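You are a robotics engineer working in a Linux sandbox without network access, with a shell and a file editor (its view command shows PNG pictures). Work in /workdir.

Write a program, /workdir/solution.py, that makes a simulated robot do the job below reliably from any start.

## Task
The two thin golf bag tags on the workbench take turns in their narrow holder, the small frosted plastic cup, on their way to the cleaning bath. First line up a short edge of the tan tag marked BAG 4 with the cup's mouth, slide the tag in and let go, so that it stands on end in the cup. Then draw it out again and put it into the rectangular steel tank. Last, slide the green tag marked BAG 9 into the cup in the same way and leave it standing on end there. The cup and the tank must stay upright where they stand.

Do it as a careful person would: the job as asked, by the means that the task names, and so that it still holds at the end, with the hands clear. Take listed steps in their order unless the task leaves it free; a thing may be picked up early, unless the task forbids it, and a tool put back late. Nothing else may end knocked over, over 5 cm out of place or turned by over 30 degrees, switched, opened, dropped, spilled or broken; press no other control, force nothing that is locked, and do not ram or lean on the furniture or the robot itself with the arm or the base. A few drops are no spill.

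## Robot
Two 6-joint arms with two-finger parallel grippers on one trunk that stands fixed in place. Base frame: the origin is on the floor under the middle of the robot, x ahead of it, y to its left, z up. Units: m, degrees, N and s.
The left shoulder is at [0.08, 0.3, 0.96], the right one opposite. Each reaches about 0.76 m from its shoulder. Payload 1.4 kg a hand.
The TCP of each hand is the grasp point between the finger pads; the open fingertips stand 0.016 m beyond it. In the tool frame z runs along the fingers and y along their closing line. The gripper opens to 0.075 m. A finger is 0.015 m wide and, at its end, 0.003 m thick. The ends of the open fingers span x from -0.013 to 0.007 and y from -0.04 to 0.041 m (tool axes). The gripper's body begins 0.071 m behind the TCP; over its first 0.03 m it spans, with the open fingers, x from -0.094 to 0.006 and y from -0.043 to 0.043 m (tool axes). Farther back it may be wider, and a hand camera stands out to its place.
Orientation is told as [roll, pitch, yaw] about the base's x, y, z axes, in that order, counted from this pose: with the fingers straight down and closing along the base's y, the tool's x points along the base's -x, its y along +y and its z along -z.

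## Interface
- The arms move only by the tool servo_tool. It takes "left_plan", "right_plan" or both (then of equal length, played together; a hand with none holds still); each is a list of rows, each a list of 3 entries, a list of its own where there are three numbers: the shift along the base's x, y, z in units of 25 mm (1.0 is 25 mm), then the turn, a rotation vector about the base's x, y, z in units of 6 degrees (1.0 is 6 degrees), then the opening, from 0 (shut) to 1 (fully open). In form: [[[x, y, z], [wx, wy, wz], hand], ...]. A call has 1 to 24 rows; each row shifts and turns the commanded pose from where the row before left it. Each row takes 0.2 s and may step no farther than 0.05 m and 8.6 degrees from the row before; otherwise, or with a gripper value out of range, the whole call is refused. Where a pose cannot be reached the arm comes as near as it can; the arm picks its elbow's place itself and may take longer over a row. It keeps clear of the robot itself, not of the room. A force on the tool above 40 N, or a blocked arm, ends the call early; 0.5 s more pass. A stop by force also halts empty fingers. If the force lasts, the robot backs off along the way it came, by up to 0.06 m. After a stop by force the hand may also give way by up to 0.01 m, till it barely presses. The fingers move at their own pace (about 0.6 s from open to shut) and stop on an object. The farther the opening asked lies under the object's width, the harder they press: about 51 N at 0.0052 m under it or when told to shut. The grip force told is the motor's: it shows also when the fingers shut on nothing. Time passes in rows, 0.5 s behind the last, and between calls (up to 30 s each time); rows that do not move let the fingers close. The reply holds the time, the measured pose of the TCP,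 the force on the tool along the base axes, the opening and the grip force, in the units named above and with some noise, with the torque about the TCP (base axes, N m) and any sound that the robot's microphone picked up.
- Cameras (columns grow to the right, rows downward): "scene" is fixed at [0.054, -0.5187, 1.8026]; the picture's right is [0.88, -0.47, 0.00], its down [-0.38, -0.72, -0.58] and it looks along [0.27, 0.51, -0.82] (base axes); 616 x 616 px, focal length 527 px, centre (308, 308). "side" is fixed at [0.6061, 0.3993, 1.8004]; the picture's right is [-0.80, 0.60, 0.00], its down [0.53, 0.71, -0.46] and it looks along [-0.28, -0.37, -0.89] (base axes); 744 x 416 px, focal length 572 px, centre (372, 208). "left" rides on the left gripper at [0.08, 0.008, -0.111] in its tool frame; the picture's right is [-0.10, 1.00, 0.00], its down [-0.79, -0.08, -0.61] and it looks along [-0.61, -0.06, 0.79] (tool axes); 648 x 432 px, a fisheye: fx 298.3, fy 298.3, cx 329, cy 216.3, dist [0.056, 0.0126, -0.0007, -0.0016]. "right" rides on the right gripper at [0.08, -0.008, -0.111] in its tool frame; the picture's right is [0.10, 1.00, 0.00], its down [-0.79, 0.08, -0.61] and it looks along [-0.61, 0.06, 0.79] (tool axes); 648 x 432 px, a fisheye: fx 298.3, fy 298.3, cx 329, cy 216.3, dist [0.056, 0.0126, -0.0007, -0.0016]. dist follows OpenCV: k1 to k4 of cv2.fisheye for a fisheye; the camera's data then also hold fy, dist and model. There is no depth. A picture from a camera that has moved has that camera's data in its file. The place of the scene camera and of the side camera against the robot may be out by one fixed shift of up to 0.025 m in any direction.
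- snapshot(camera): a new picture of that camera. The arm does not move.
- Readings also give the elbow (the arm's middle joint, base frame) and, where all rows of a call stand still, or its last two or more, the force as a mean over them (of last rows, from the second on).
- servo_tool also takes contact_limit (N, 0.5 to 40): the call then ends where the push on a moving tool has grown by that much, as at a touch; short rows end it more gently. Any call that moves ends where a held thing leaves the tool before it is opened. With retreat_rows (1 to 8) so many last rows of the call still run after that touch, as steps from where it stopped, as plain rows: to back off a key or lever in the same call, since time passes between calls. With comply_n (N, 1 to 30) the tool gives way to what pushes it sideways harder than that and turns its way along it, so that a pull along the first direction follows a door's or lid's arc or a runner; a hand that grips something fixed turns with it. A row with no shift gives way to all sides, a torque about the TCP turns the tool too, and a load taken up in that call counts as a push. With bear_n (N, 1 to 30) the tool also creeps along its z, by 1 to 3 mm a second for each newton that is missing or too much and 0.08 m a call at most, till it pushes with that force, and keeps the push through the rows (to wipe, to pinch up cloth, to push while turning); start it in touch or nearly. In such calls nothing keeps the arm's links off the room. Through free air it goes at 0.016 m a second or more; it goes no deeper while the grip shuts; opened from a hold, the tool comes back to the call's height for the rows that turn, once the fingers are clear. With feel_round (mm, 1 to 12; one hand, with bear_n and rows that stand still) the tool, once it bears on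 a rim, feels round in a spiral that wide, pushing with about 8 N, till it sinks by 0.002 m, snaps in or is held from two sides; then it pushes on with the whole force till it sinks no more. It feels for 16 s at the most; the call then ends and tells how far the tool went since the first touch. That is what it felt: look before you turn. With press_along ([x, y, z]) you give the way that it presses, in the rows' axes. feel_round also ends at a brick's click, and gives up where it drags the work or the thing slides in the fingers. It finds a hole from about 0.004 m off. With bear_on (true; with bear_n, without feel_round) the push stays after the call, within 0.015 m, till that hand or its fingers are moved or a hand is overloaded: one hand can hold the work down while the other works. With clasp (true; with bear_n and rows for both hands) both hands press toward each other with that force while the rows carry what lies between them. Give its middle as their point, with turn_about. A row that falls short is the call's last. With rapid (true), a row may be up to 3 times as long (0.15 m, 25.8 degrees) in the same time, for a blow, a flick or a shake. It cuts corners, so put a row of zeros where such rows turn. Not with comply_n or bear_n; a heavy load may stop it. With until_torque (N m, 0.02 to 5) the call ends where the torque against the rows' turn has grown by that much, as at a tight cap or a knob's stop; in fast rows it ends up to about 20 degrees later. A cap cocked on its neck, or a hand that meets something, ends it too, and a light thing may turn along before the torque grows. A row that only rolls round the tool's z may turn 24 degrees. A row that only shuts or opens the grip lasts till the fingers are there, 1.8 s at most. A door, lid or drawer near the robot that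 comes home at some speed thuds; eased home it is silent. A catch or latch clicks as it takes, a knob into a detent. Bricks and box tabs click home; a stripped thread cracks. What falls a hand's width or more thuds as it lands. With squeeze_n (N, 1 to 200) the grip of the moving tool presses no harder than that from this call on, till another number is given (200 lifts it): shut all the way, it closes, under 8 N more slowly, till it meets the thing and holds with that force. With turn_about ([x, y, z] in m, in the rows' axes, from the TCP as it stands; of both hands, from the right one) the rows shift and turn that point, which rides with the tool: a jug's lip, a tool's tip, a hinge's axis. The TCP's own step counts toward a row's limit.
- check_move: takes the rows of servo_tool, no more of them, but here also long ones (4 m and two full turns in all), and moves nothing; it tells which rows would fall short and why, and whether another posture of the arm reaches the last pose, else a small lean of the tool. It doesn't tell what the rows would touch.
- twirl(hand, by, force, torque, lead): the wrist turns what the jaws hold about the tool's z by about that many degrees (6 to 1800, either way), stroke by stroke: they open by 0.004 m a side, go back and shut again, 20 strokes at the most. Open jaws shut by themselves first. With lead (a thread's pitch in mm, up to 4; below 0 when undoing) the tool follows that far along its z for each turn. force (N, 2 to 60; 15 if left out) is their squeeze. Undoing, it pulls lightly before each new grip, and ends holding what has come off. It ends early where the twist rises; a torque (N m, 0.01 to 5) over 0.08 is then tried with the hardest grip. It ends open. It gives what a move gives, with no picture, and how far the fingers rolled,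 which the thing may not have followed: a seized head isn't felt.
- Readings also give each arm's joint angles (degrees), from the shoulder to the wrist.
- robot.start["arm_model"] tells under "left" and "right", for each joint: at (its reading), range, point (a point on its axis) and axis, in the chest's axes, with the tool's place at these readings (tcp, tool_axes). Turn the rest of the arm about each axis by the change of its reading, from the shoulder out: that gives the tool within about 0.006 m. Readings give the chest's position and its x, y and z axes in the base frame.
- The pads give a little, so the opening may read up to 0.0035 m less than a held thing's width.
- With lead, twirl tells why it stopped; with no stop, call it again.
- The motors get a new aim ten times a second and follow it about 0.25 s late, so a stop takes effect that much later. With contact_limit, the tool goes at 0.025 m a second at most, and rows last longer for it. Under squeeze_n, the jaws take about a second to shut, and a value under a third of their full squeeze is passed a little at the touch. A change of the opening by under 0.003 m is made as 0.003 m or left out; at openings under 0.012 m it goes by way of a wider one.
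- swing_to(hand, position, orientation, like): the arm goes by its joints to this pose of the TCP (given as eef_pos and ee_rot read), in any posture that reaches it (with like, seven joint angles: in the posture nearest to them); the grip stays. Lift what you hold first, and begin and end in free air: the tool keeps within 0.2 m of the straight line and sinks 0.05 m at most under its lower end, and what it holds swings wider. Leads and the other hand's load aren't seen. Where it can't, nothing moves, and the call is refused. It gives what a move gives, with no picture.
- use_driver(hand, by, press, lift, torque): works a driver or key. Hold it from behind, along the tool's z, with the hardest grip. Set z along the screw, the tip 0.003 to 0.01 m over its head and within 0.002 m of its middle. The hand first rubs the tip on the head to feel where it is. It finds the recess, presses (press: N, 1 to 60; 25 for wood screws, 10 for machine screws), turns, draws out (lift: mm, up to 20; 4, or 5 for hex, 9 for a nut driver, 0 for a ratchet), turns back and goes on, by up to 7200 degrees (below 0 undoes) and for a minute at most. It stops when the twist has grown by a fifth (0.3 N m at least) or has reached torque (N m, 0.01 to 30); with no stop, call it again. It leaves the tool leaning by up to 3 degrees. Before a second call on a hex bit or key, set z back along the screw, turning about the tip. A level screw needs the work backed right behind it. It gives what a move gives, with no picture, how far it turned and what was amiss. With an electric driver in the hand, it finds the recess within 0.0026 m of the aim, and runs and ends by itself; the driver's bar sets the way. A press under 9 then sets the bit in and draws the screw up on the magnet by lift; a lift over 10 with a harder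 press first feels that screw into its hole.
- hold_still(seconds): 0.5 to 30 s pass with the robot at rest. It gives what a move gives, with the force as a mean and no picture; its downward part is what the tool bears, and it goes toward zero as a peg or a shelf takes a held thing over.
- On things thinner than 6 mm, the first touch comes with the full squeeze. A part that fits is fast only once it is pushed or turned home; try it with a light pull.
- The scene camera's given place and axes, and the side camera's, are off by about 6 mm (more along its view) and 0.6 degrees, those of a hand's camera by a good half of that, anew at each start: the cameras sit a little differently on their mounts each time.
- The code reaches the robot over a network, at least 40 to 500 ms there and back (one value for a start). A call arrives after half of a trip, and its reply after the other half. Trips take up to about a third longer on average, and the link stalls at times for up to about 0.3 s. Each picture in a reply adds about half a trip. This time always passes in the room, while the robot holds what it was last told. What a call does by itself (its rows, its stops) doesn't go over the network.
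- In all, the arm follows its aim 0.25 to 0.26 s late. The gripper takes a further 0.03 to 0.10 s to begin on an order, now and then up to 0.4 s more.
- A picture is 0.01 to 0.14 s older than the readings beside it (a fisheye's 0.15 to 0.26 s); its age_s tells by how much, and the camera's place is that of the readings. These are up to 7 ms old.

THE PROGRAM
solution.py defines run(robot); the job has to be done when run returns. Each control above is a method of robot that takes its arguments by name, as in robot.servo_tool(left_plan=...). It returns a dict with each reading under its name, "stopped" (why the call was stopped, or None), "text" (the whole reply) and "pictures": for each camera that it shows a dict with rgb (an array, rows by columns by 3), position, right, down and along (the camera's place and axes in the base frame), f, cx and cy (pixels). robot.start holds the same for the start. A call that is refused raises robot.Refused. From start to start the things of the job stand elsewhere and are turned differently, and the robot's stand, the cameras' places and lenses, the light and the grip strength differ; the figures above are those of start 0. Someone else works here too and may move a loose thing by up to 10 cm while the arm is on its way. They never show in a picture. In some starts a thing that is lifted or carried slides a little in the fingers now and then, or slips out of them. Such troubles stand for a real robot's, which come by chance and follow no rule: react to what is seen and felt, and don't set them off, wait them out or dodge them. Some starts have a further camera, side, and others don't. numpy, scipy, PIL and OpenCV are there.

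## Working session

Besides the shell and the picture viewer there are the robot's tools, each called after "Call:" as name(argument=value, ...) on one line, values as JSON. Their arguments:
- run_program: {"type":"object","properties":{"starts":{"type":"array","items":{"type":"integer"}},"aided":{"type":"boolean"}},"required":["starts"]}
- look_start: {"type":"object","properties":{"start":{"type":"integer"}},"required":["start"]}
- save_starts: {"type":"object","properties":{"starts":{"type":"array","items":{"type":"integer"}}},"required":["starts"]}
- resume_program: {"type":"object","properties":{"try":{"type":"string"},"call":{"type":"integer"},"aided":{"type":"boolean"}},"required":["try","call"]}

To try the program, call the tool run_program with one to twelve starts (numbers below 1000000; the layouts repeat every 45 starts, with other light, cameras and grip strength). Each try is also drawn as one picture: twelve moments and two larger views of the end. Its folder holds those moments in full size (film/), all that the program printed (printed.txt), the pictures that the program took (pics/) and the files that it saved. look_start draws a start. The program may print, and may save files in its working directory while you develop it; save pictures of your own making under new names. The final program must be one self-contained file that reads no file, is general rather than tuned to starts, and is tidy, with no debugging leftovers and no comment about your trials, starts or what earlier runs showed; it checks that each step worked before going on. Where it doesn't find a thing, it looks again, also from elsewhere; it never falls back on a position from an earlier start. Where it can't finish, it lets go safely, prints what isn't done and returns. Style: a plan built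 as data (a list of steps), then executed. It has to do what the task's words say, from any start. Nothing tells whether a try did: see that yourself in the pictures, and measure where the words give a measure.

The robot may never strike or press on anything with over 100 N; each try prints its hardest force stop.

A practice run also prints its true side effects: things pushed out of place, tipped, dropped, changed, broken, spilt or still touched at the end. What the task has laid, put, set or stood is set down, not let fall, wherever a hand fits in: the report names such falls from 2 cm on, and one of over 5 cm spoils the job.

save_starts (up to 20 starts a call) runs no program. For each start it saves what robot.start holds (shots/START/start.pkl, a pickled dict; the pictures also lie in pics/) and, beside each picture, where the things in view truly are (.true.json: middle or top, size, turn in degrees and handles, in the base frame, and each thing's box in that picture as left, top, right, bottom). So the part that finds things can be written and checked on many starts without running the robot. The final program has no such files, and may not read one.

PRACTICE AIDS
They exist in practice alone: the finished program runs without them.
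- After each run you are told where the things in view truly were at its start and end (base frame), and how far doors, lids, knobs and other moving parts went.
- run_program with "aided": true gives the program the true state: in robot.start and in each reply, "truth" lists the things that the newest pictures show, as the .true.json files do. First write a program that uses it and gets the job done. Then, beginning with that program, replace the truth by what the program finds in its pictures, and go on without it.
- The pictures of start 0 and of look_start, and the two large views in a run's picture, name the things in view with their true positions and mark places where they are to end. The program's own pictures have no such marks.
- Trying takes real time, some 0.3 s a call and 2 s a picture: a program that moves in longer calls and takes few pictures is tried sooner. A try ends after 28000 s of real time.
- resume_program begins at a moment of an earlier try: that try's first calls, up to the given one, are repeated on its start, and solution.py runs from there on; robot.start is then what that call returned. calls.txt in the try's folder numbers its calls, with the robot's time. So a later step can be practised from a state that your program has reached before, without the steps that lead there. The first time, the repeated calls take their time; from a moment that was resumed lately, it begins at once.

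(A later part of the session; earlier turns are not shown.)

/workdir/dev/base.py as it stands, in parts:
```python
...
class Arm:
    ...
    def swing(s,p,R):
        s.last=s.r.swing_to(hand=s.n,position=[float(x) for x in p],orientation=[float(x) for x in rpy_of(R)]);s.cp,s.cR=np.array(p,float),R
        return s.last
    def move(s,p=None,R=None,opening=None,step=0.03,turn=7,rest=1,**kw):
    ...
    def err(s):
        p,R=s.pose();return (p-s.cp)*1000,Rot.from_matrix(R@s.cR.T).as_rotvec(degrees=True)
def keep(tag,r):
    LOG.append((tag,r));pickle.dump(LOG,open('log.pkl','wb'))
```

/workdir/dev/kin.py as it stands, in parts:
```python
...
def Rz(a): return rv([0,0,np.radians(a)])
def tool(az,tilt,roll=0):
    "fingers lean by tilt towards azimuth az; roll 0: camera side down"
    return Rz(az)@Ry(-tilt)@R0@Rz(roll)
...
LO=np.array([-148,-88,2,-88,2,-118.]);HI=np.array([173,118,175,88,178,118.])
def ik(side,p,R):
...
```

View /workdir/runs/004_start0/film.png

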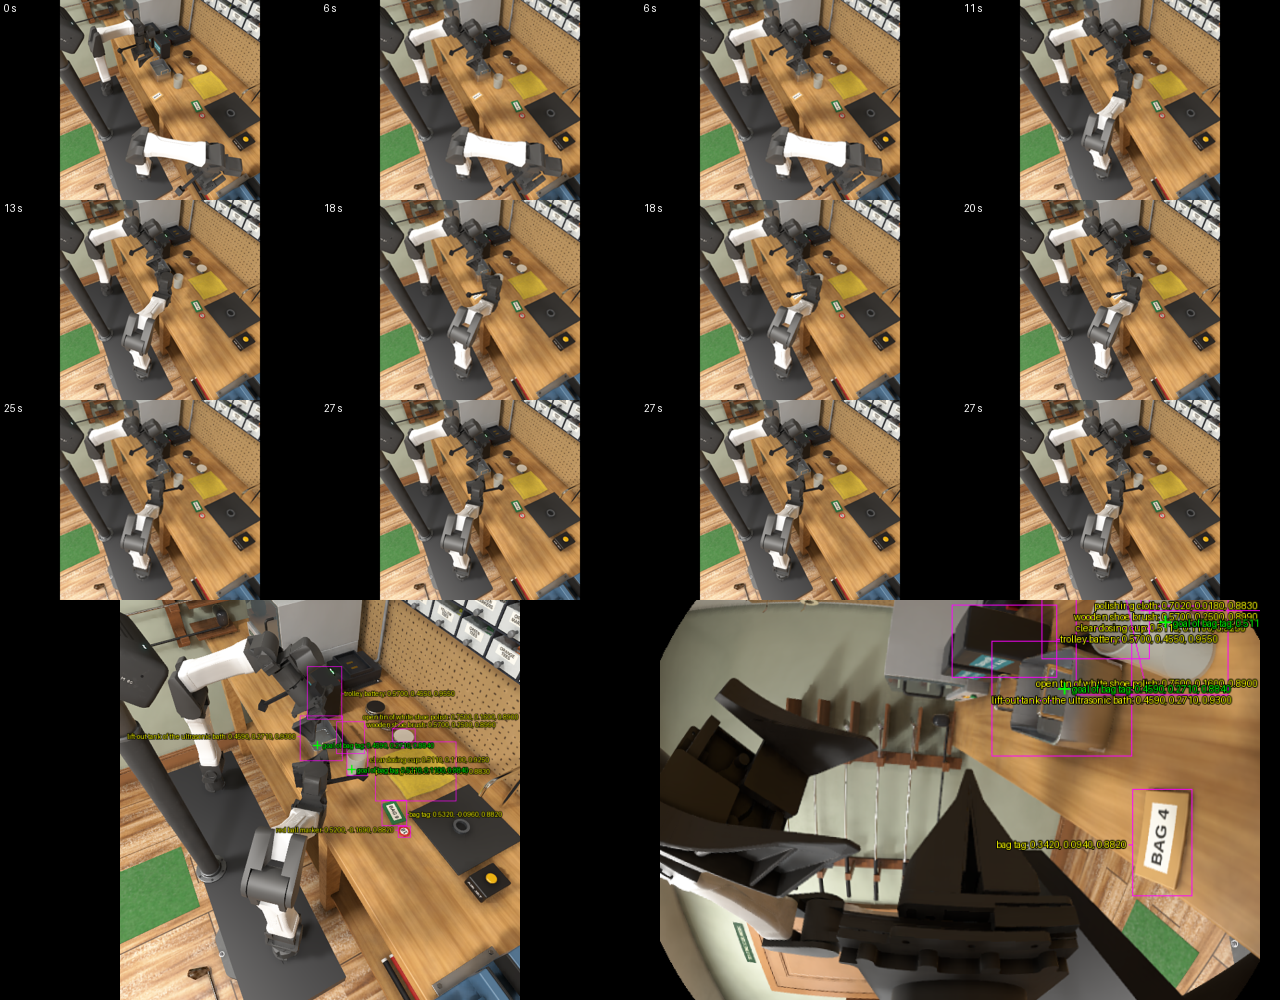

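```bash
cd /workdir; cat > dev/tile.py <<'E'
import sys,cv2,numpy as np,os
out=sys.argv[1];n=int(sys.argv[2]);w=int(sys.argv[3]);g=float(os.environ.get('G',1));ims=[]
for f in sys.argv[4:]:
    im=cv2.imread(f);im=(255*(im/255.)**g).astype(np.uint8);im=cv2.resize(im,(w,int(w*im.shape[0]/im.shape[1])),interpolation=cv2.INTER_AREA if w<im.shape[1] else cv2.INTER_CUBIC)
    cv2.putText(im,os.path.basename(f)[:-4],(3,15),0,.5,(0,255,255),1);ims.append(im)
H=max(i.shape[0] for i in ims);ims=[np.pad(i,((0,H-i.shape[0]),(0,0),(0,0))) for i in ims]
while len(ims)%n: ims.append(ims[0]*0)
cv2.imwrite(out,np.vstack([np.hstack(ims[i:i+n]) for i in range(0,len(ims),n)]))
E
cd runs/004_start0/pics; G=0.6 python3 ../../../dev/tile.py ../../../dev/v.png 3 648 011_left.png 014_left.png 018_left.png 024_left.png 027_left.png 029_left.png 034_left.png 037_left.png 039_left.png 012_right.png 015_right.png 019_right.png
```

```text
(no output)
```

View /workdir/dev/v.png

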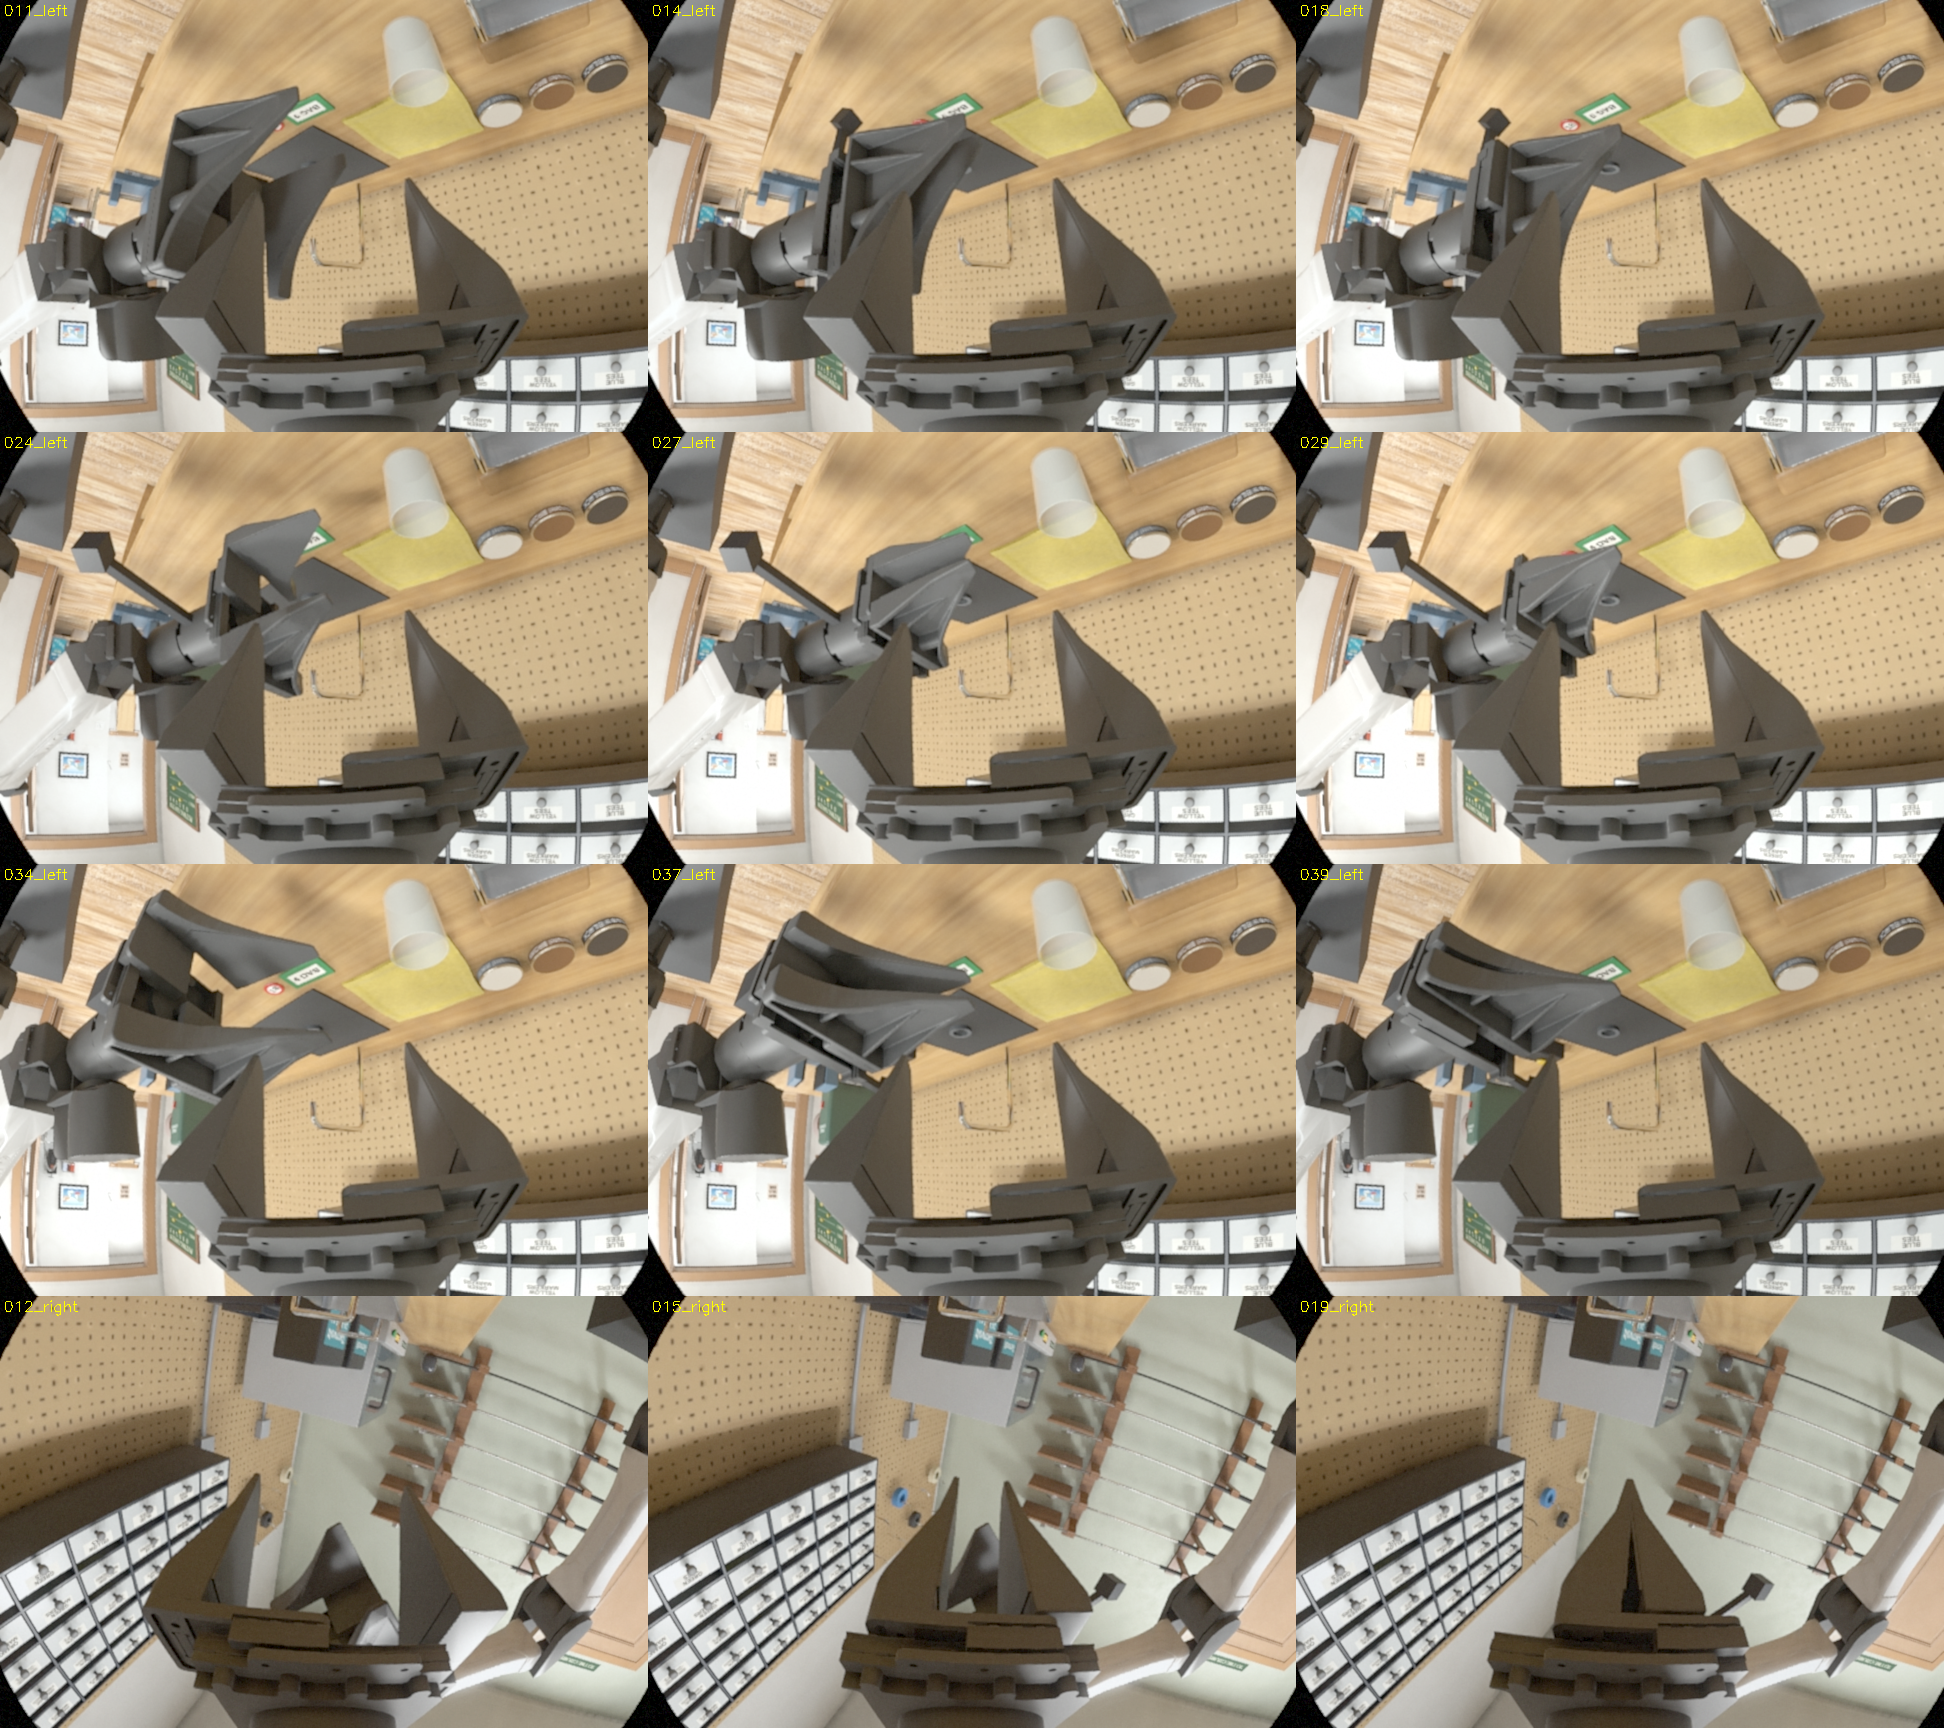

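```bash
cd /workdir; cat > dev/cam.py <<'E'
class Cam:
    def __init__(s,pic):
        s.rgb=pic['rgb'];s.p=np.array(pic['position'],float)
        u,_,vt=np.linalg.svd(np.array([pic['right'],pic['down'],pic['along']],float).T);s.R=u@vt
        s.f=pic['f'];s.c=np.array([pic['cx'],pic['cy']]);s.k=pic.get('dist')
    def proj_local(s,P):
        P=np.asarray(P,float)
        if s.k is None: return s.c+s.f*P[...,:2]/P[...,2:]
        r=np.maximum(np.hypot(P[...,0],P[...,1]),1e-9);t=np.arctan2(r,P[...,2]);t2=t*t;k=s.k
        return s.c+(s.f*t*(1+t2*(k[0]+t2*(k[1]+t2*(k[2]+t2*k[3]))))/r)[...,None]*P[...,:2]
    def proj(s,P): return s.proj_local((np.asarray(P,float)-s.p)@s.R)
    def ray_local(s,uv):
        m=(np.asarray(uv,float)-s.c)/s.f
        if s.k is None:
            d=np.concatenate([m,np.ones(m.shape[:-1]+(1,))],-1);return d/np.linalg.norm(d,axis=-1,keepdims=True)
        td=np.maximum(np.linalg.norm(m,axis=-1),1e-9);t=td.copy();k=s.k
        for _ in range(8):
            t2=t*t;t=td/(1+t2*(k[0]+t2*(k[1]+t2*(k[2]+t2*k[3]))))
        return np.concatenate([m*(np.sin(t)/td)[...,None],np.cos(t)[...,None]],-1)
    def ray(s,uv): return s.ray_local(uv)@s.R.T
    def on_z(s,uv,z):
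        d=s.ray(uv);return s.p+d*((z-s.p[2])/d[...,2])[...,None]
    def warp(s,P):
        uv=s.proj(P).astype(np.float32);return cv2.remap(s.rgb,uv[...,0],uv[...,1],cv2.INTER_CUBIC)
E
cat > dev/t2.py <<'E'
exec(open('dev/kin.py').read());exec(open('dev/cam.py').read())
log=pickle.load(open('runs/004_start0/log.pkl','rb'))
p,R=np.array([.38,.07,1.065]),tool(70,80,0)
out=[]
for i,y in((0,None),(4,0)):
    c=Cam(log[i][1]['pictures']['left'])
    if y is None: y=0.039*np.sign((c.p-p)@R[:,1])
    X,Z=np.meshgrid(np.arange(-130,110,.25)/1000,np.arange(-200,40,.25)/1000)
    im=c.warp(p+X[...,None]*R[:,0]+Z[...,None]*R[:,2]+y*R[:,1])[:,:,::-1].copy()
    im=(255*(im/255.)**.6).astype(np.uint8)
    for k in range(0,960,40):
        cv2.line(im,(k,0),(k,960),(0,0,255) if k==520 else (0,255,0),1) if k%80==40 else None
        cv2.line(im,(0,k),(960,k),(0,0,255) if k==800 else (0,255,0),1) if k%80==0 else None
    out.append(im)
cv2.imwrite('dev/v.png',np.hstack(out))
E
python3 dev/t2.py
```

```text
(no output)
```

View /workdir/dev/v.png

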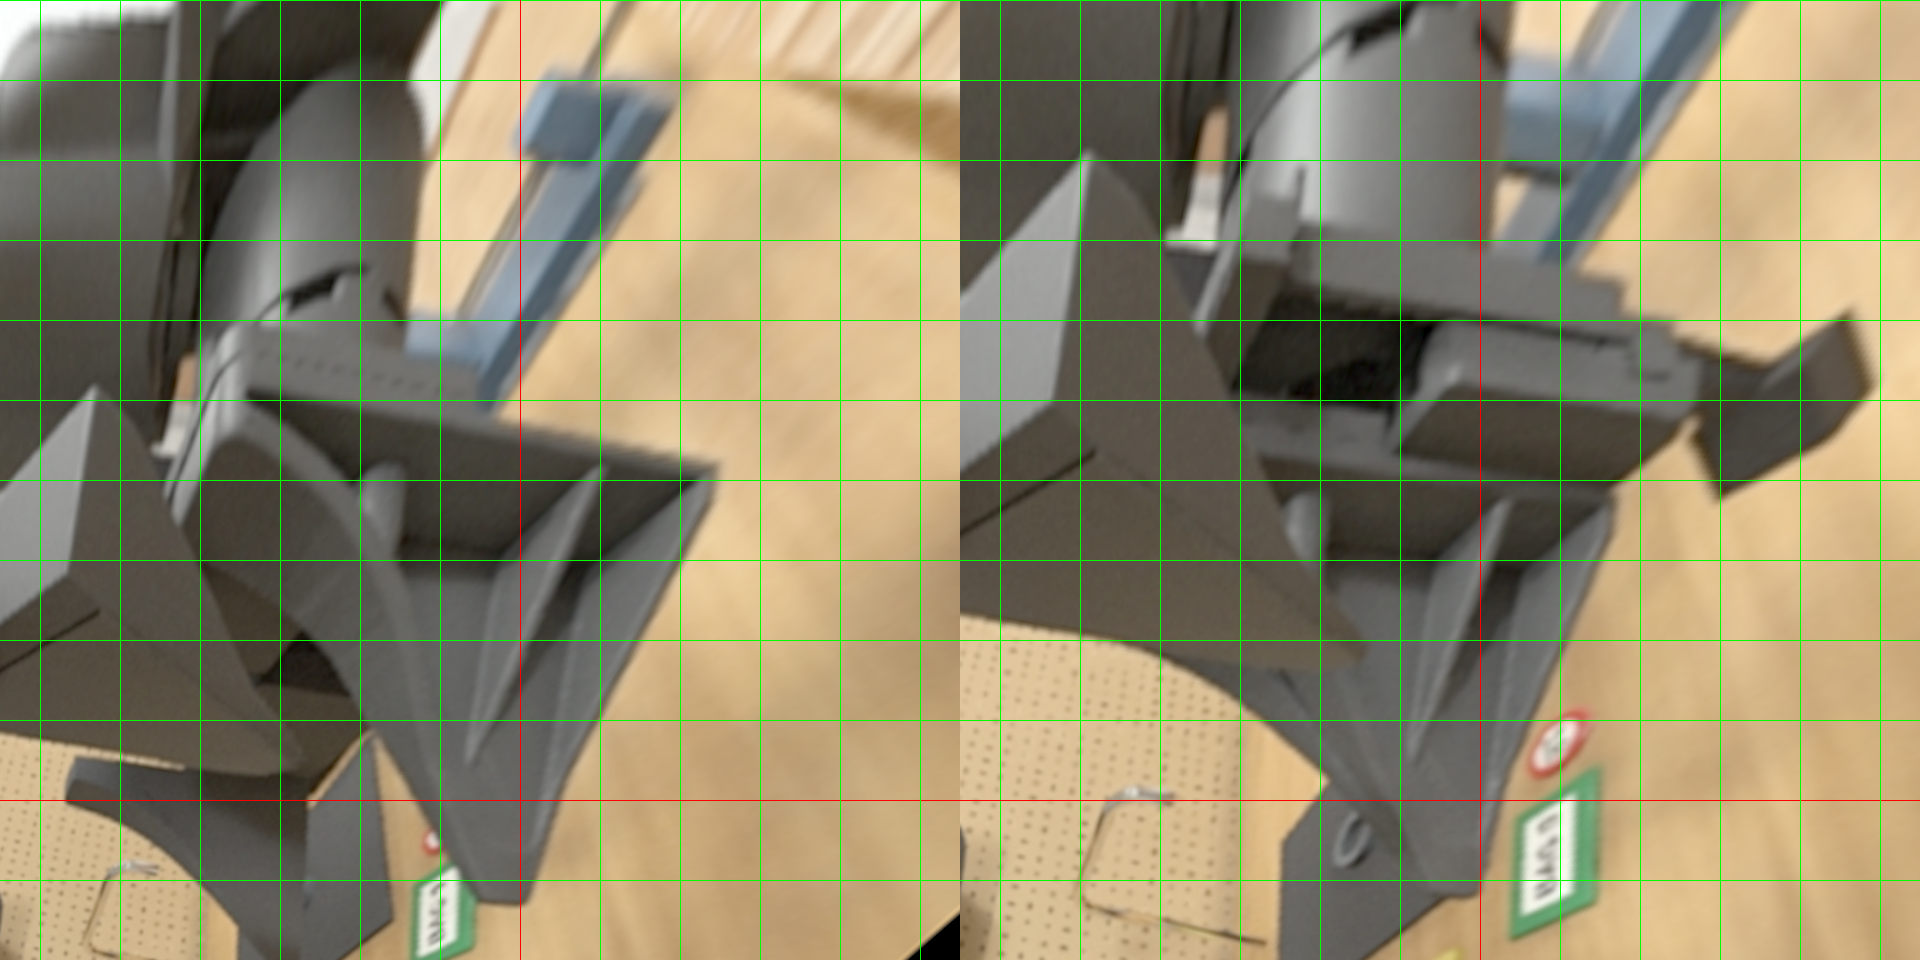

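```bash
cd /workdir; cat > dev/t3.py <<'E'
exec(open('dev/kin.py').read())
def ok(p,R,m=3):
    r=ik(1,p,R)
    return r is not None and r[1]<0.512 and np.all(r[0]>LO+m) and np.all(r[0]<HI-m)
def table(title,z,tilt,rolls=0):
    print(title,'tilt',tilt,'z',z)
    for az in range(0,181,15):
        ds=[d for d in np.arange(.2,.8,.01) if ok(np.array([.06+d,.3,z]),tool(az,tilt,rolls))]
        print(f'  az{az}:',f'{ds[0]:.2f}-{ds[-1]:.2f}' if ds else '-',end='')
    print()
for b in (0,15,20,25,30):
    table('pick',.895,-b);table('  hover',.95,-b)
for t in (60,70,75):
    table('insert',.985,t);table('  above',1.08,t)
for t in (0,15,30,45,60):
    table('draw',.97,t);table('  above',1.06,t)
for t in (20,45): table('pick fw',.895,t)
for t in (-20,-30,-45,-55): table('draw',.97,t);table('  above',1.06,t)
E
python3 dev/t3.py
```

```text
pick tilt 0 z 0.895
  az0: 0.20-0.45  az15: 0.20-0.45  az30: 0.20-0.45  az45: 0.20-0.46  az60: 0.20-0.47  az75: 0.20-0.48  az90: 0.20-0.49  az105: 0.20-0.50  az120: 0.20-0.45  az135: -  az150: -  az165: -  az180: -
  hover tilt 0 z 0.95
  az0: 0.20-0.40  az15: 0.20-0.40  az30: 0.20-0.41  az45: 0.20-0.41  az60: 0.20-0.42  az75: 0.20-0.43  az90: 0.20-0.44  az105: 0.20-0.46  az120: 0.20-0.45  az135: -  az150: -  az165: -  az180: -
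pick tilt -15 z 0.895
  az0: 0.20-0.35  az15: 0.20-0.36  az30: 0.20-0.37  az45: 0.20-0.39  az60: 0.20-0.42  az75: 0.20-0.45  az90: 0.20-0.48  az105: 0.20-0.52  az120: 0.20-0.55  az135: 0.20-0.22  az150: -  az165: -  az180: -
  hover tilt -15 z 0.95
  az0: 0.20-0.28  az15: 0.20-0.28  az30: 0.20-0.30  az45: 0.20-0.32  az60: 0.20-0.36  az75: 0.20-0.40  az90: 0.20-0.44  az105: 0.20-0.48  az120: 0.20-0.52  az135: 0.20-0.22  az150: -  az165: -  az180: -
pick tilt -20 z 0.895
  az0: 0.20-0.32  az15: 0.20-0.32  az30: 0.20-0.34  az45: 0.20-0.36  az60: 0.20-0.40  az75: 0.20-0.44  az90: 0.20-0.48  az105: 0.20-0.52  az120: 0.20-0.56  az135: 0.20-0.24  az150: -  az165: -  az180: -
  hover tilt -20 z 0.95
  az0: 0.20-0.22  az15: 0.20-0.23  az30: 0.20-0.25  az45: 0.20-0.28  az60: 0.20-0.33  az75: 0.20-0.38  az90: 0.20-0.44  az105: 0.20-0.49  az120: 0.20-0.54  az135: 0.20-0.24  az150: -  az165: -  az180: -
pick tilt -25 z 0.895
  az0: 0.20-0.28  az15: 0.20-0.29  az30: 0.20-0.30  az45: 0.20-0.33  az60: 0.20-0.37  az75: 0.20-0.42  az90: 0.20-0.48  az105: 0.20-0.53  az120: 0.20-0.57  az135: 0.20-0.26  az150: -  az165: -  az180: -
  hover tilt -25 z 0.95
  az0: -  az15: -  az30: 0.20-0.20  az45: 0.20-0.24  az60: 0.20-0.30  az75: 0.20-0.36  az90: 0.20-0.43  az105: 0.20-0.50  az120: 0.20-0.55  az135: 0.20-0.26  az150: -  az165: -  az180: -
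pick tilt -30 z 0.895
  az0: 0.20-0.25  az15: 0.20-0.25  az30: 0.20-0.27  az45: 0.20-0.30  az60: 0.20-0.35  az75: 0.20-0.41  az90: 0.20-0.47  az105: 0.20-0.53  az120: 0.20-0.57  az135: 0.20-0.28  az150: -  az165: -  az180: -
  hover tilt -30 z 0.95
  az0: -  az15: -  az30: -  az45: -  az60: 0.20-0.26  az75: 0.20-0.34  az90: 0.20-0.43  az105: 0.20-0.50  az120: 0.20-0.56  az135: 0.20-0.28  az150: -  az165: -  az180: -
insert tilt 60 z 0.985
  az0: 0.20-0.68  az15: 0.20-0.67  az30: 0.20-0.65  az45: 0.20-0.62  az60: 0.20-0.57  az75: 0.27-0.47  az90: -  az105: -  az120: -  az135: -  az150: -  az165: -  az180: -
  above tilt 60 z 1.08
  az0: 0.20-0.63  az15: 0.20-0.62  az30: 0.20-0.60  az45: 0.20-0.57  az60: 0.27-0.51  az75: -  az90: -  az105: -  az120: -  az135: -  az150: -  az165: -  az180: -
insert tilt 70 z 0.985
  az0: 0.20-0.72  az15: 0.20-0.71  az30: 0.20-0.69  az45: 0.20-0.65  az60: 0.23-0.60  az75: 0.38-0.45  az90: -  az105: -  az120: -  az135: -  az150: -  az165: -  az180: -
  above tilt 70 z 1.08
  az0: 0.20-0.68  az15: 0.20-0.67  az30: 0.20-0.65  az45: 0.21-0.61  az60: 0.28-0.54  az75: -  az90: -  az105: -  az120: -  az135: -  az150: -  az165: -  az180: -
insert tilt 75 z 0.985
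  az0: 0.21-0.73  az15: 0.20-0.72  az30: 0.20-0.70  az45: 0.20-0.67  az60: 0.25-0.61  az75: -  az90: -  az105: -  az120: -  az135: -  az150: -  az165: -  az180: -
  above tilt 75 z 1.08
  az0: 0.20-0.70  az15: 0.20-0.69  az30: 0.20-0.67  az45: 0.22-0.63  az60: 0.29-0.57  az75: -  az90: -  az105: -  az120: -  az135: -  az150: -  az165: -  az180: -
draw tilt 0 z 0.97
  az0: 0.20-0.38  az15: 0.20-0.38  az30: 0.20-0.38  az45: 0.20-0.39  az60: 0.20-0.40  az75: 0.20-0.41  az90: 0.20-0.42  az105: 0.20-0.43  az120: 0.20-0.44  az135: -  az150: -  az165: -  az180: -
  above tilt 0 z 1.06
  az0: -  az15: -  az30: -  az45: -  az60: -  az75: -  az90: -  az105: -  az120: -  az135: -  az150: -  az165: -  az180: -
draw tilt 15 z 0.97
  az0: 0.20-0.48  az15: 0.20-0.48  az30: 0.20-0.48  az45: 0.20-0.47  az60: 0.20-0.46  az75: 0.20-0.44  az90: 0.20-0.41  az105: 0.20-0.38  az120: -  az135: -  az150: -  az165: -  az180: -
  above tilt 15 z 1.06
  az0: 0.20-0.37  az15: 0.20-0.37  az30: 0.20-0.35  az45: 0.23-0.31  az60: -  az75: -  az90: -  az105: -  az120: -  az135: -  az150: -  az165: -  az180: -
draw tilt 30 z 0.97
  az0: 0.20-0.55  az15: 0.20-0.55  az30: 0.20-0.54  az45: 0.20-0.52  az60: 0.20-0.50  az75: 0.20-0.46  az90: 0.20-0.39  az105: -  az120: -  az135: -  az150: -  az165: -  az180: -
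  above tilt 30 z 1.06
  az0: 0.20-0.49  az15: 0.20-0.49  az30: 0.20-0.47  az45: 0.20-0.45  az60: 0.23-0.39  az75: -  az90: -  az105: -  az120: -  az135: -  az150: -  az165: -  az180: -
draw tilt 45 z 0.97
  az0: 0.20-0.62  az15: 0.20-0.62  az30: 0.20-0.60  az45: 0.20-0.57  az60: 0.20-0.54  az75: 0.20-0.48  az90: -  az105: -  az120: -  az135: -  az150: -  az165: -  az180: -
  above tilt 45 z 1.06
  az0: 0.20-0.57  az15: 0.20-0.56  az30: 0.20-0.55  az45: 0.20-0.52  az60: 0.23-0.47  az75: -  az90: -  az105: -  az120: -  az135: -  az150: -  az165: -  az180: -
draw tilt 60 z 0.97
  az0: 0.20-0.68  az15: 0.20-0.68  az30: 0.20-0.66  az45: 0.20-0.63  az60: 0.20-0.57  az75: 0.26-0.49  az90: -  az105: -  az120: -  az135: -  az150: -  az165: -  az180: -
  above tilt 60 z 1.06
  az0: 0.20-0.64  az15: 0.20-0.64  az30: 0.20-0.62  az45: 0.20-0.58  az60: 0.25-0.52  az75: -  az90: -  az105: -  az120: -  az135: -  az150: -  az165: -  az180: -
pick fw tilt 20 z 0.895
  az0: 0.20-0.54  az15: 0.20-0.54  az30: 0.20-0.53  az45: 0.20-0.52  az60: 0.20-0.51  az75: 0.20-0.50  az90: 0.20-0.48  az105: 0.20-0.46  az120: -  az135: -  az150: -  az165: -  az180: -
pick fw tilt 45 z 0.895
  az0: 0.20-0.65  az15: 0.20-0.64  az30: 0.20-0.63  az45: 0.20-0.60  az60: 0.20-0.57  az75: 0.20-0.53  az90: 0.27-0.45  az105: -  az120: -  az135: -  az150: -  az165: -  az180: -
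draw tilt -20 z 0.97
  az0: -  az15: -  az30: -  az45: 0.20-0.22  az60: 0.20-0.28  az75: 0.20-0.35  az90: 0.20-0.41  az105: 0.20-0.47  az120: 0.20-0.52  az135: 0.20-0.24  az150: -  az165: -  az180: -
  above tilt -20 z 1.06
  az0: -  az15: -  az30: -  az45: -  az60: -  az75: -  az90: -  az105: -  az120: 0.28-0.39  az135: 0.23-0.24  az150: -  az165: -  az180: -
draw tilt -30 z 0.97
  az0: -  az15: -  az30: -  az45: -  az60: -  az75: 0.20-0.29  az90: 0.20-0.40  az105: 0.20-0.49  az120: 0.20-0.55  az135: 0.20-0.28  az150: -  az165: -  az180: -
  above tilt -30 z 1.06
  az0: -  az15: -  az30: -  az45: -  az60: -  az75: -  az90: -  az105: -  az120: 0.25-0.46  az135: 0.21-0.28  az150: -  az165: -  az180: -
draw tilt -45 z 0.97
  az0: -  az15: -  az30: -  az45: -  az60: -  az75: -  az90: 0.20-0.35  az105: 0.20-0.50  az120: 0.20-0.58  az135: 0.20-0.31  az150: 0.20-0.21  az165: -  az180: -
  above tilt -45 z 1.06
  az0: -  az15: -  az30: -  az45: -  az60: -  az75: -  az90: -  az105: -  az120: 0.24-0.53  az135: 0.21-0.31  az150: 0.20-0.21  az165: -  az180: -
draw tilt -55 z 0.97
  az0: -  az15: -  az30: -  az45: -  az60: -  az75: -  az90: -  az105: 0.20-0.51  az120: 0.20-0.60  az135: 0.20-0.31  az150: 0.20-0.22  az165: -  az180: -
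  above tilt -55 z 1.06
  az0: -  az15: -  az30: -  az45: -  az60: -  az75: -  az90: -  az105: -  az120: 0.24-0.56  az135: 0.21-0.31  az150: 0.20-0.22  az165: -  az180: -
```

```bash
cd /workdir; cat > dev/truth.py <<'E'
import json,glob
def truth_of(s):
    st=pickle.load(open(f'shots/{s}/start.pkl','rb'));T={'other':{}}
    c=Cam(st['pictures']['scene'])
    for f in sorted(glob.glob(f'shots/{s}/pics/*.true.json')):
        th=json.load(open(f))['things']
        for t in th:
            if t['name']=='bag tag' and 'scene' in f:
                l,tp,r,b=t['box'];im=c.rgb[max(tp,0):b,max(l,0):r].astype(int)
                g=((im[...,1]>im[...,0]+15)).mean()
                T['green' if g>.05 else 'tan']=(np.array(t['centre']),t['yaw'])
            elif t['name']=='dosing cup': T['cup']=np.array(t['top'])
            elif t['name']=='ultrasonic pot': T['tank']=(np.array(t['top']),t['yaw'])
            elif 'centre' in t and t['name'] not in('bag tag','clear dosing cup','lift-out tank of the ultrasonic bath'): T['other'][t['name']+str(t['centre'][1])]=t
    return st,T
E
cat > dev/t4.py <<'E'
for f in('kin','cam','truth'): exec(open(f'dev/{f}.py').read())
def pol(p,s): d=p[:2]-[.06,.3*s];return np.hypot(*d),np.degrees(np.arctan2(d[1],d[0]))
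for s in range(45):
    st,T=truth_of(s);o=f'{s:2d} '
    for k in('tan','green'):
        d,a=pol(T[k][0],-1);o+=f'{k} {T[k][0][:2]} R{d:.2f} L{pol(T[k][0],1)[0]:.2f} rel{(T[k][1]-a+90)%180-90:4.0f} | '
    o+=f"cup {T['cup'][:2]} R{pol(T['cup'],-1)[0]:.2f} L{pol(T['cup'],1)[0]:.2f} | tank R{pol(T['tank'][0],-1)[0]:.2f} L{pol(T['tank'][0],1)[0]:.2f} d{np.linalg.norm(T['tank'][0]-T['cup']):.2f}"
    b=[t['centre'][:2] for n,t in T['other'].items() if 'blow' in n]
    print(o,b)
E
python3 dev/t4.py
```

```text
 0 tan [0.342 0.094] R0.48 L0.35 rel -41 | green [ 0.532 -0.096] R0.51 L0.62 rel  58 | cup [0.511 0.11 ] R0.61 L0.49 | tank R0.70 L0.40 d0.17 [[0.615, -0.415]]
 1 tan [ 0.371 -0.074] R0.38 L0.49 rel  83 | green [ 0.475 -0.103] R0.46 L0.58 rel -73 | cup [0.449 0.067] R0.53 L0.45 | tank R0.67 L0.40 d0.18 [[0.615, -0.365]]
 2 tan [ 0.397 -0.06 ] R0.41 L0.49 rel -26 | green [ 0.433 -0.158] R0.40 L0.59 rel  40 | cup [0.467 0.042] R0.53 L0.48 | tank R0.68 L0.43 d0.19 []
 3 tan [ 0.46 -0.29] R0.40 L0.71 rel -23 | green [ 0.541 -0.186] R0.49 L0.68 rel  78 | cup [ 0.511 -0.053] R0.51 L0.57 | tank R0.64 L0.40 d0.27 [[0.665, -0.515]]
 4 tan [ 0.341 -0.137] R0.32 L0.52 rel -63 | green [ 0.511 -0.174] R0.47 L0.65 rel -56 | cup [0.431 0.029] R0.50 L0.46 | tank R0.63 L0.38 d0.18 [[0.615, -0.465]]
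 5 tan [0.379 0.097] R0.51 L0.38 rel -47 | green [ 0.523 -0.06 ] R0.52 L0.59 rel -19 | cup [0.478 0.101] R0.58 L0.46 | tank R0.77 L0.35 d0.30 [[0.615, -0.365]]
 6 tan [ 0.341 -0.167] R0.31 L0.55 rel  76 | green [ 0.456 -0.352] R0.40 L0.76 rel -73 | cup [ 0.488 -0.137] R0.46 L0.61 | tank R0.56 L0.49 d0.20 [[0.615, -0.415]]
 7 tan [ 0.352 -0.195] R0.31 L0.57 rel  27 | green [ 0.469 -0.14 ] R0.44 L0.60 rel  27 | cup [0.545 0.017] R0.58 L0.56 | tank R0.66 L0.32 d0.31 [[0.615, -0.365]]
 8 tan [ 0.389 -0.063] R0.41 L0.49 rel -24 | green [ 0.508 -0.215] R0.46 L0.68 rel -25 | cup [ 0.497 -0.109] R0.48 L0.60 | tank R0.67 L0.34 d0.39 [[0.615, -0.465]]
 9 tan [ 0.375 -0.188] R0.33 L0.58 rel -38 | green [ 0.496 -0.144] R0.46 L0.62 rel -87 | cup [ 0.481 -0.002] R0.52 L0.52 | tank R0.63 L0.40 d0.21 [[0.615, -0.265]]
10 tan [ 0.494 -0.12 ] R0.47 L0.60 rel  65 | green [ 0.476 -0.323] R0.42 L0.75 rel -50 | cup [ 0.599 -0.01 ] R0.61 L0.62 | tank R0.58 L0.43 d0.21 [[0.665, -0.515]]
11 tan [ 0.343 -0.125] R0.33 L0.51 rel -88 | green [ 0.547 -0.177] R0.50 L0.68 rel  36 | cup [0.49  0.039] R0.55 L0.50 | tank R0.67 L0.35 d0.25 [[0.615, -0.565]]
12 tan [ 0.412 -0.071] R0.42 L0.51 rel  14 | green [ 0.503 -0.212] R0.45 L0.68 rel  86 | cup [ 0.513 -0.077] R0.50 L0.59 | tank R0.70 L0.38 d0.37 [[0.665, -0.515]]
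13 tan [ 0.389 -0.112] R0.38 L0.53 rel  53 | green [ 0.49  -0.192] R0.44 L0.65 rel -44 | cup [ 0.543 -0.065] R0.54 L0.61 | tank R0.56 L0.48 d0.15 []
14 tan [ 0.547 -0.1  ] R0.53 L0.63 rel -43 | green [ 0.479 -0.23 ] R0.42 L0.68 rel  47 | cup [0.528 0.06 ] R0.59 L0.53 | tank R0.62 L0.34 d0.21 [[0.665, -0.515]]
15 tan [ 0.341 -0.229] R0.29 L0.60 rel  77 | green [ 0.522 -0.261] R0.46 L0.73 rel  68 | cup [ 0.512 -0.119] R0.49 L0.62 | tank R0.66 L0.36 d0.39 [[0.615, -0.265]]
16 tan [ 0.466 -0.485] R0.45 L0.88 rel -87 | green [ 0.556 -0.361] R0.50 L0.83 rel  39 | cup [ 0.445 -0.231] R0.39 L0.66 | tank R0.49 L0.49 d0.24 []
17 tan [ 0.347 -0.192] R0.31 L0.57 rel  89 | green [ 0.448 -0.36 ] R0.39 L0.77 rel -26 | cup [ 0.517 -0.127] R0.49 L0.63 | tank R0.53 L0.38 d0.28 [[0.615, -0.365]]
18 tan [ 0.429 -0.013] R0.47 L0.48 rel  -2 | green [ 0.516 -0.212] R0.46 L0.69 rel -34 | cup [ 0.54  -0.047] R0.54 L0.59 | tank R0.65 L0.35 d0.33 [[0.665, -0.515]]
19 tan [ 0.48  -0.248] R0.42 L0.69 rel  28 | green [ 0.426 -0.381] R0.37 L0.77 rel  19 | cup [ 0.505 -0.103] R0.49 L0.60 | tank R0.54 L0.53 d0.11 [[0.615, -0.365]]
20 tan [ 0.426 -0.007] R0.47 L0.48 rel  46 | green [ 0.586 -0.123] R0.55 L0.67 rel  -4 | cup [ 0.599 -0.001] R0.62 L0.62 | tank R0.61 L0.43 d0.20 [[0.665, -0.515]]
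21 tan [ 0.426 -0.08 ] R0.43 L0.53 rel  59 | green [ 0.431 -0.225] R0.38 L0.64 rel -68 | cup [0.501 0.05 ] R0.56 L0.51 | tank R0.62 L0.32 d0.23 [[0.615, -0.365]]
22 tan [ 0.336 -0.096] R0.34 L0.48 rel -74 | green [ 0.448 -0.198] R0.40 L0.63 rel -38 | cup [ 0.491 -0.002] R0.52 L0.53 | tank R0.75 L0.37 d0.36 [[0.615, -0.365]]
23 tan [ 0.423 -0.155] R0.39 L0.58 rel -17 | green [ 0.371 -0.261] R0.31 L0.64 rel  -9 | cup [0.407 0.028] R0.48 L0.44 | tank R0.67 L0.37 d0.23 [[0.615, -0.365]]
24 tan [ 0.475 -0.17 ] R0.43 L0.63 rel  85 | green [ 0.489 -0.301] R0.43 L0.74 rel  80 | cup [0.455 0.001] R0.50 L0.50 | tank R0.61 L0.36 d0.20 [[0.615, -0.365]]
25 tan [ 0.351 -0.207] R0.31 L0.58 rel  86 | green [ 0.495 -0.098] R0.48 L0.59 rel -21 | cup [0.5   0.036] R0.55 L0.51 | tank R0.58 L0.34 d0.19 [[0.615, -0.265]]
26 tan [ 0.507 -0.2  ] R0.46 L0.67 rel -15 | green [ 0.554 -0.323] R0.49 L0.80 rel  41 | cup [ 0.479 -0.115] R0.46 L0.59 | tank R0.59 L0.40 d0.27 [[0.665, -0.515]]
27 tan [ 0.415 -0.238] R0.36 L0.64 rel -43 | green [ 0.49  -0.336] R0.43 L0.77 rel  13 | cup [0.532 0.027] R0.57 L0.55 | tank R0.57 L0.33 d0.23 [[0.615, -0.465]]
28 tan [ 0.356 -0.131] R0.34 L0.52 rel   8 | green [ 0.416 -0.046] R0.44 L0.50 rel -33 | cup [ 0.52  -0.027] R0.53 L0.56 | tank R0.60 L0.36 d0.25 [[0.615, -0.365]]
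29 tan [ 0.372 -0.126] R0.36 L0.53 rel -38 | green [ 0.455 -0.305] R0.40 L0.72 rel  90 | cup [0.488 0.08 ] R0.57 L0.48 | tank R0.64 L0.36 d0.17 [[0.615, -0.465]]
30 tan [ 0.418 -0.188] R0.38 L0.61 rel -59 | green [ 0.523 -0.056] R0.52 L0.58 rel  85 | cup [0.491 0.163] R0.63 L0.45 | tank R0.78 L0.44 d0.18 []
31 tan [ 0.464 -0.041] R0.48 L0.53 rel -40 | green [ 0.475 -0.135] R0.45 L0.60 rel -47 | cup [0.521 0.033] R0.57 L0.53 | tank R0.55 L0.36 d0.18 [[0.615, -0.465]]
32 tan [ 0.335 -0.227] R0.28 L0.59 rel -48 | green [ 0.46  -0.281] R0.40 L0.71 rel -84 | cup [ 0.476 -0.077] R0.47 L0.56 | tank R0.59 L0.35 d0.28 [[0.615, -0.415]]
33 tan [ 0.435 -0.446] R0.40 L0.83 rel  58 | green [ 0.571 -0.495] R0.55 L0.95 rel -25 | cup [ 0.457 -0.341] R0.40 L0.75 | tank R0.51 L0.52 d0.34 []
34 tan [ 0.386 -0.104] R0.38 L0.52 rel  26 | green [ 0.456 -0.244] R0.40 L0.67 rel  -4 | cup [0.537 0.042] R0.59 L0.54 | tank R0.68 L0.44 d0.19 [[0.615, -0.265]]
35 tan [ 0.372 -0.288] R0.31 L0.67 rel  30 | green [ 0.515 -0.236] R0.46 L0.70 rel  63 | cup [ 0.474 -0.11 ] R0.46 L0.58 | tank R0.53 L0.51 d0.13 [[0.615, -0.365]]
36 tan [ 0.384 -0.274] R0.33 L0.66 rel  30 | green [ 0.511 -0.403] R0.46 L0.84 rel -56 | cup [ 0.537 -0.29 ] R0.48 L0.76 | tank R0.46 L0.51 d0.27 [[0.615, -0.415]]
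37 tan [ 0.395 -0.207] R0.35 L0.61 rel -57 | green [ 0.383 -0.106] R0.38 L0.52 rel -49 | cup [0.413 0.065] R0.51 L0.42 | tank R0.71 L0.37 d0.24 []
38 tan [ 0.416 -0.202] R0.37 L0.62 rel  64 | green [ 0.398 -0.095] R0.40 L0.52 rel -14 | cup [ 0.507 -0.015] R0.53 L0.55 | tank R0.67 L0.36 d0.30 [[0.615, -0.365]]
39 tan [ 0.364 -0.143] R0.34 L0.54 rel -54 | green [ 0.499 -0.157] R0.46 L0.63 rel -26 | cup [0.427 0.057] R0.51 L0.44 | tank R0.63 L0.33 d0.18 [[0.615, -0.365]]
40 tan [ 0.436 -0.249] R0.38 L0.67 rel -83 | green [ 0.583 -0.089] R0.56 L0.65 rel -39 | cup [ 0.477 -0.033] R0.50 L0.53 | tank R0.60 L0.48 d0.14 [[0.665, -0.515]]
41 tan [0.422 0.141] R0.57 L0.40 rel -56 | green [ 0.423 -0.018] R0.46 L0.48 rel -67 | cup [0.491 0.219] R0.67 L0.44 | tank R0.64 L0.29 d0.15 [[0.615, -0.265]]
42 tan [ 0.34  -0.092] R0.35 L0.48 rel   8 | green [ 0.398 -0.204] R0.35 L0.61 rel -31 | cup [0.488 0.087] R0.58 L0.48 | tank R0.67 L0.39 d0.17 []
43 tan [ 0.446 -0.152] R0.41 L0.59 rel  28 | green [ 0.569 -0.171] R0.53 L0.69 rel -10 | cup [ 0.565 -0.09 ] R0.55 L0.64 | tank R0.52 L0.43 d0.22 [[0.665, -0.515]]
44 tan [ 0.38  -0.037] R0.41 L0.46 rel  71 | green [ 0.521 -0.029] R0.53 L0.57 rel -80 | cup [0.402 0.086] R0.52 L0.40 | tank R0.64 L0.35 d0.16 [[0.615, -0.265]]
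```

```bash
cd /workdir; cat > dev/e2.py <<'E'
def run(robot):
    L=Arm(robot,'left');A=Arm(robot,'right')
    def show(t):
        r=A.last;print(t,'cmd',A.cp,'err',*A.err(),'F',r['right_contact_force'],r['right_moment'],r['right_gripper_width'],r['right_gripper_force'],r['stopped'],[k for k in r if 'reach' in k])
    def snap(t,c='right'):
        keep(t,dict(A.last,**robot.snapshot(camera=c)))
    c=np.array([.371,-.074,.88]);az=-61;e=Rz(az)@[1,0,0]
    A.swing([.33,-.2,1.05],tool(20,30));A.move(rest=2);show('a');snap('a')
    R=tool(az,-20);g=c+e*.036
    A.swing(g+[0,0,.09],R);A.move(rest=2);show('h');snap('h')
    for z in (.06,.04,.03):
        A.move(g+[0,0,z],step=.015,rest=2);show(z);snap(z)
    for z in np.arange(.027,-.004,-.003):
        A.move(g+[0,0,z],rest=2);show(z)
        if round(z*1000)%6==0:snap(z)
    A.move(opening=0,rest=4);show('shut');snap('shut');snap('shut','scene')
    A.move(g+[0,0,.06],step=.01,rest=2);show('lift');snap('lift')
    A.swing([.36,-.08,1.08],tool(40,70));A.move(rest=2);show('up');snap('up')
    L.swing([.36,.12,1.06],tool(-70,45));L.move(rest=2);snap('up','left');snap('up','scene')
    L.swing([.30,.25,1.10],tool(-40,45))
    A.move([.449,.067,1.08],rest=2);show('over');snap('over');snap('over','left');snap('over','scene');snap('over','side')
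    A.move([.449,.067,1.06],rest=2);show('over');snap('over')
E
cat dev/kin.py dev/base.py dev/e2.py > solution.py
```

```text
(no output)
```

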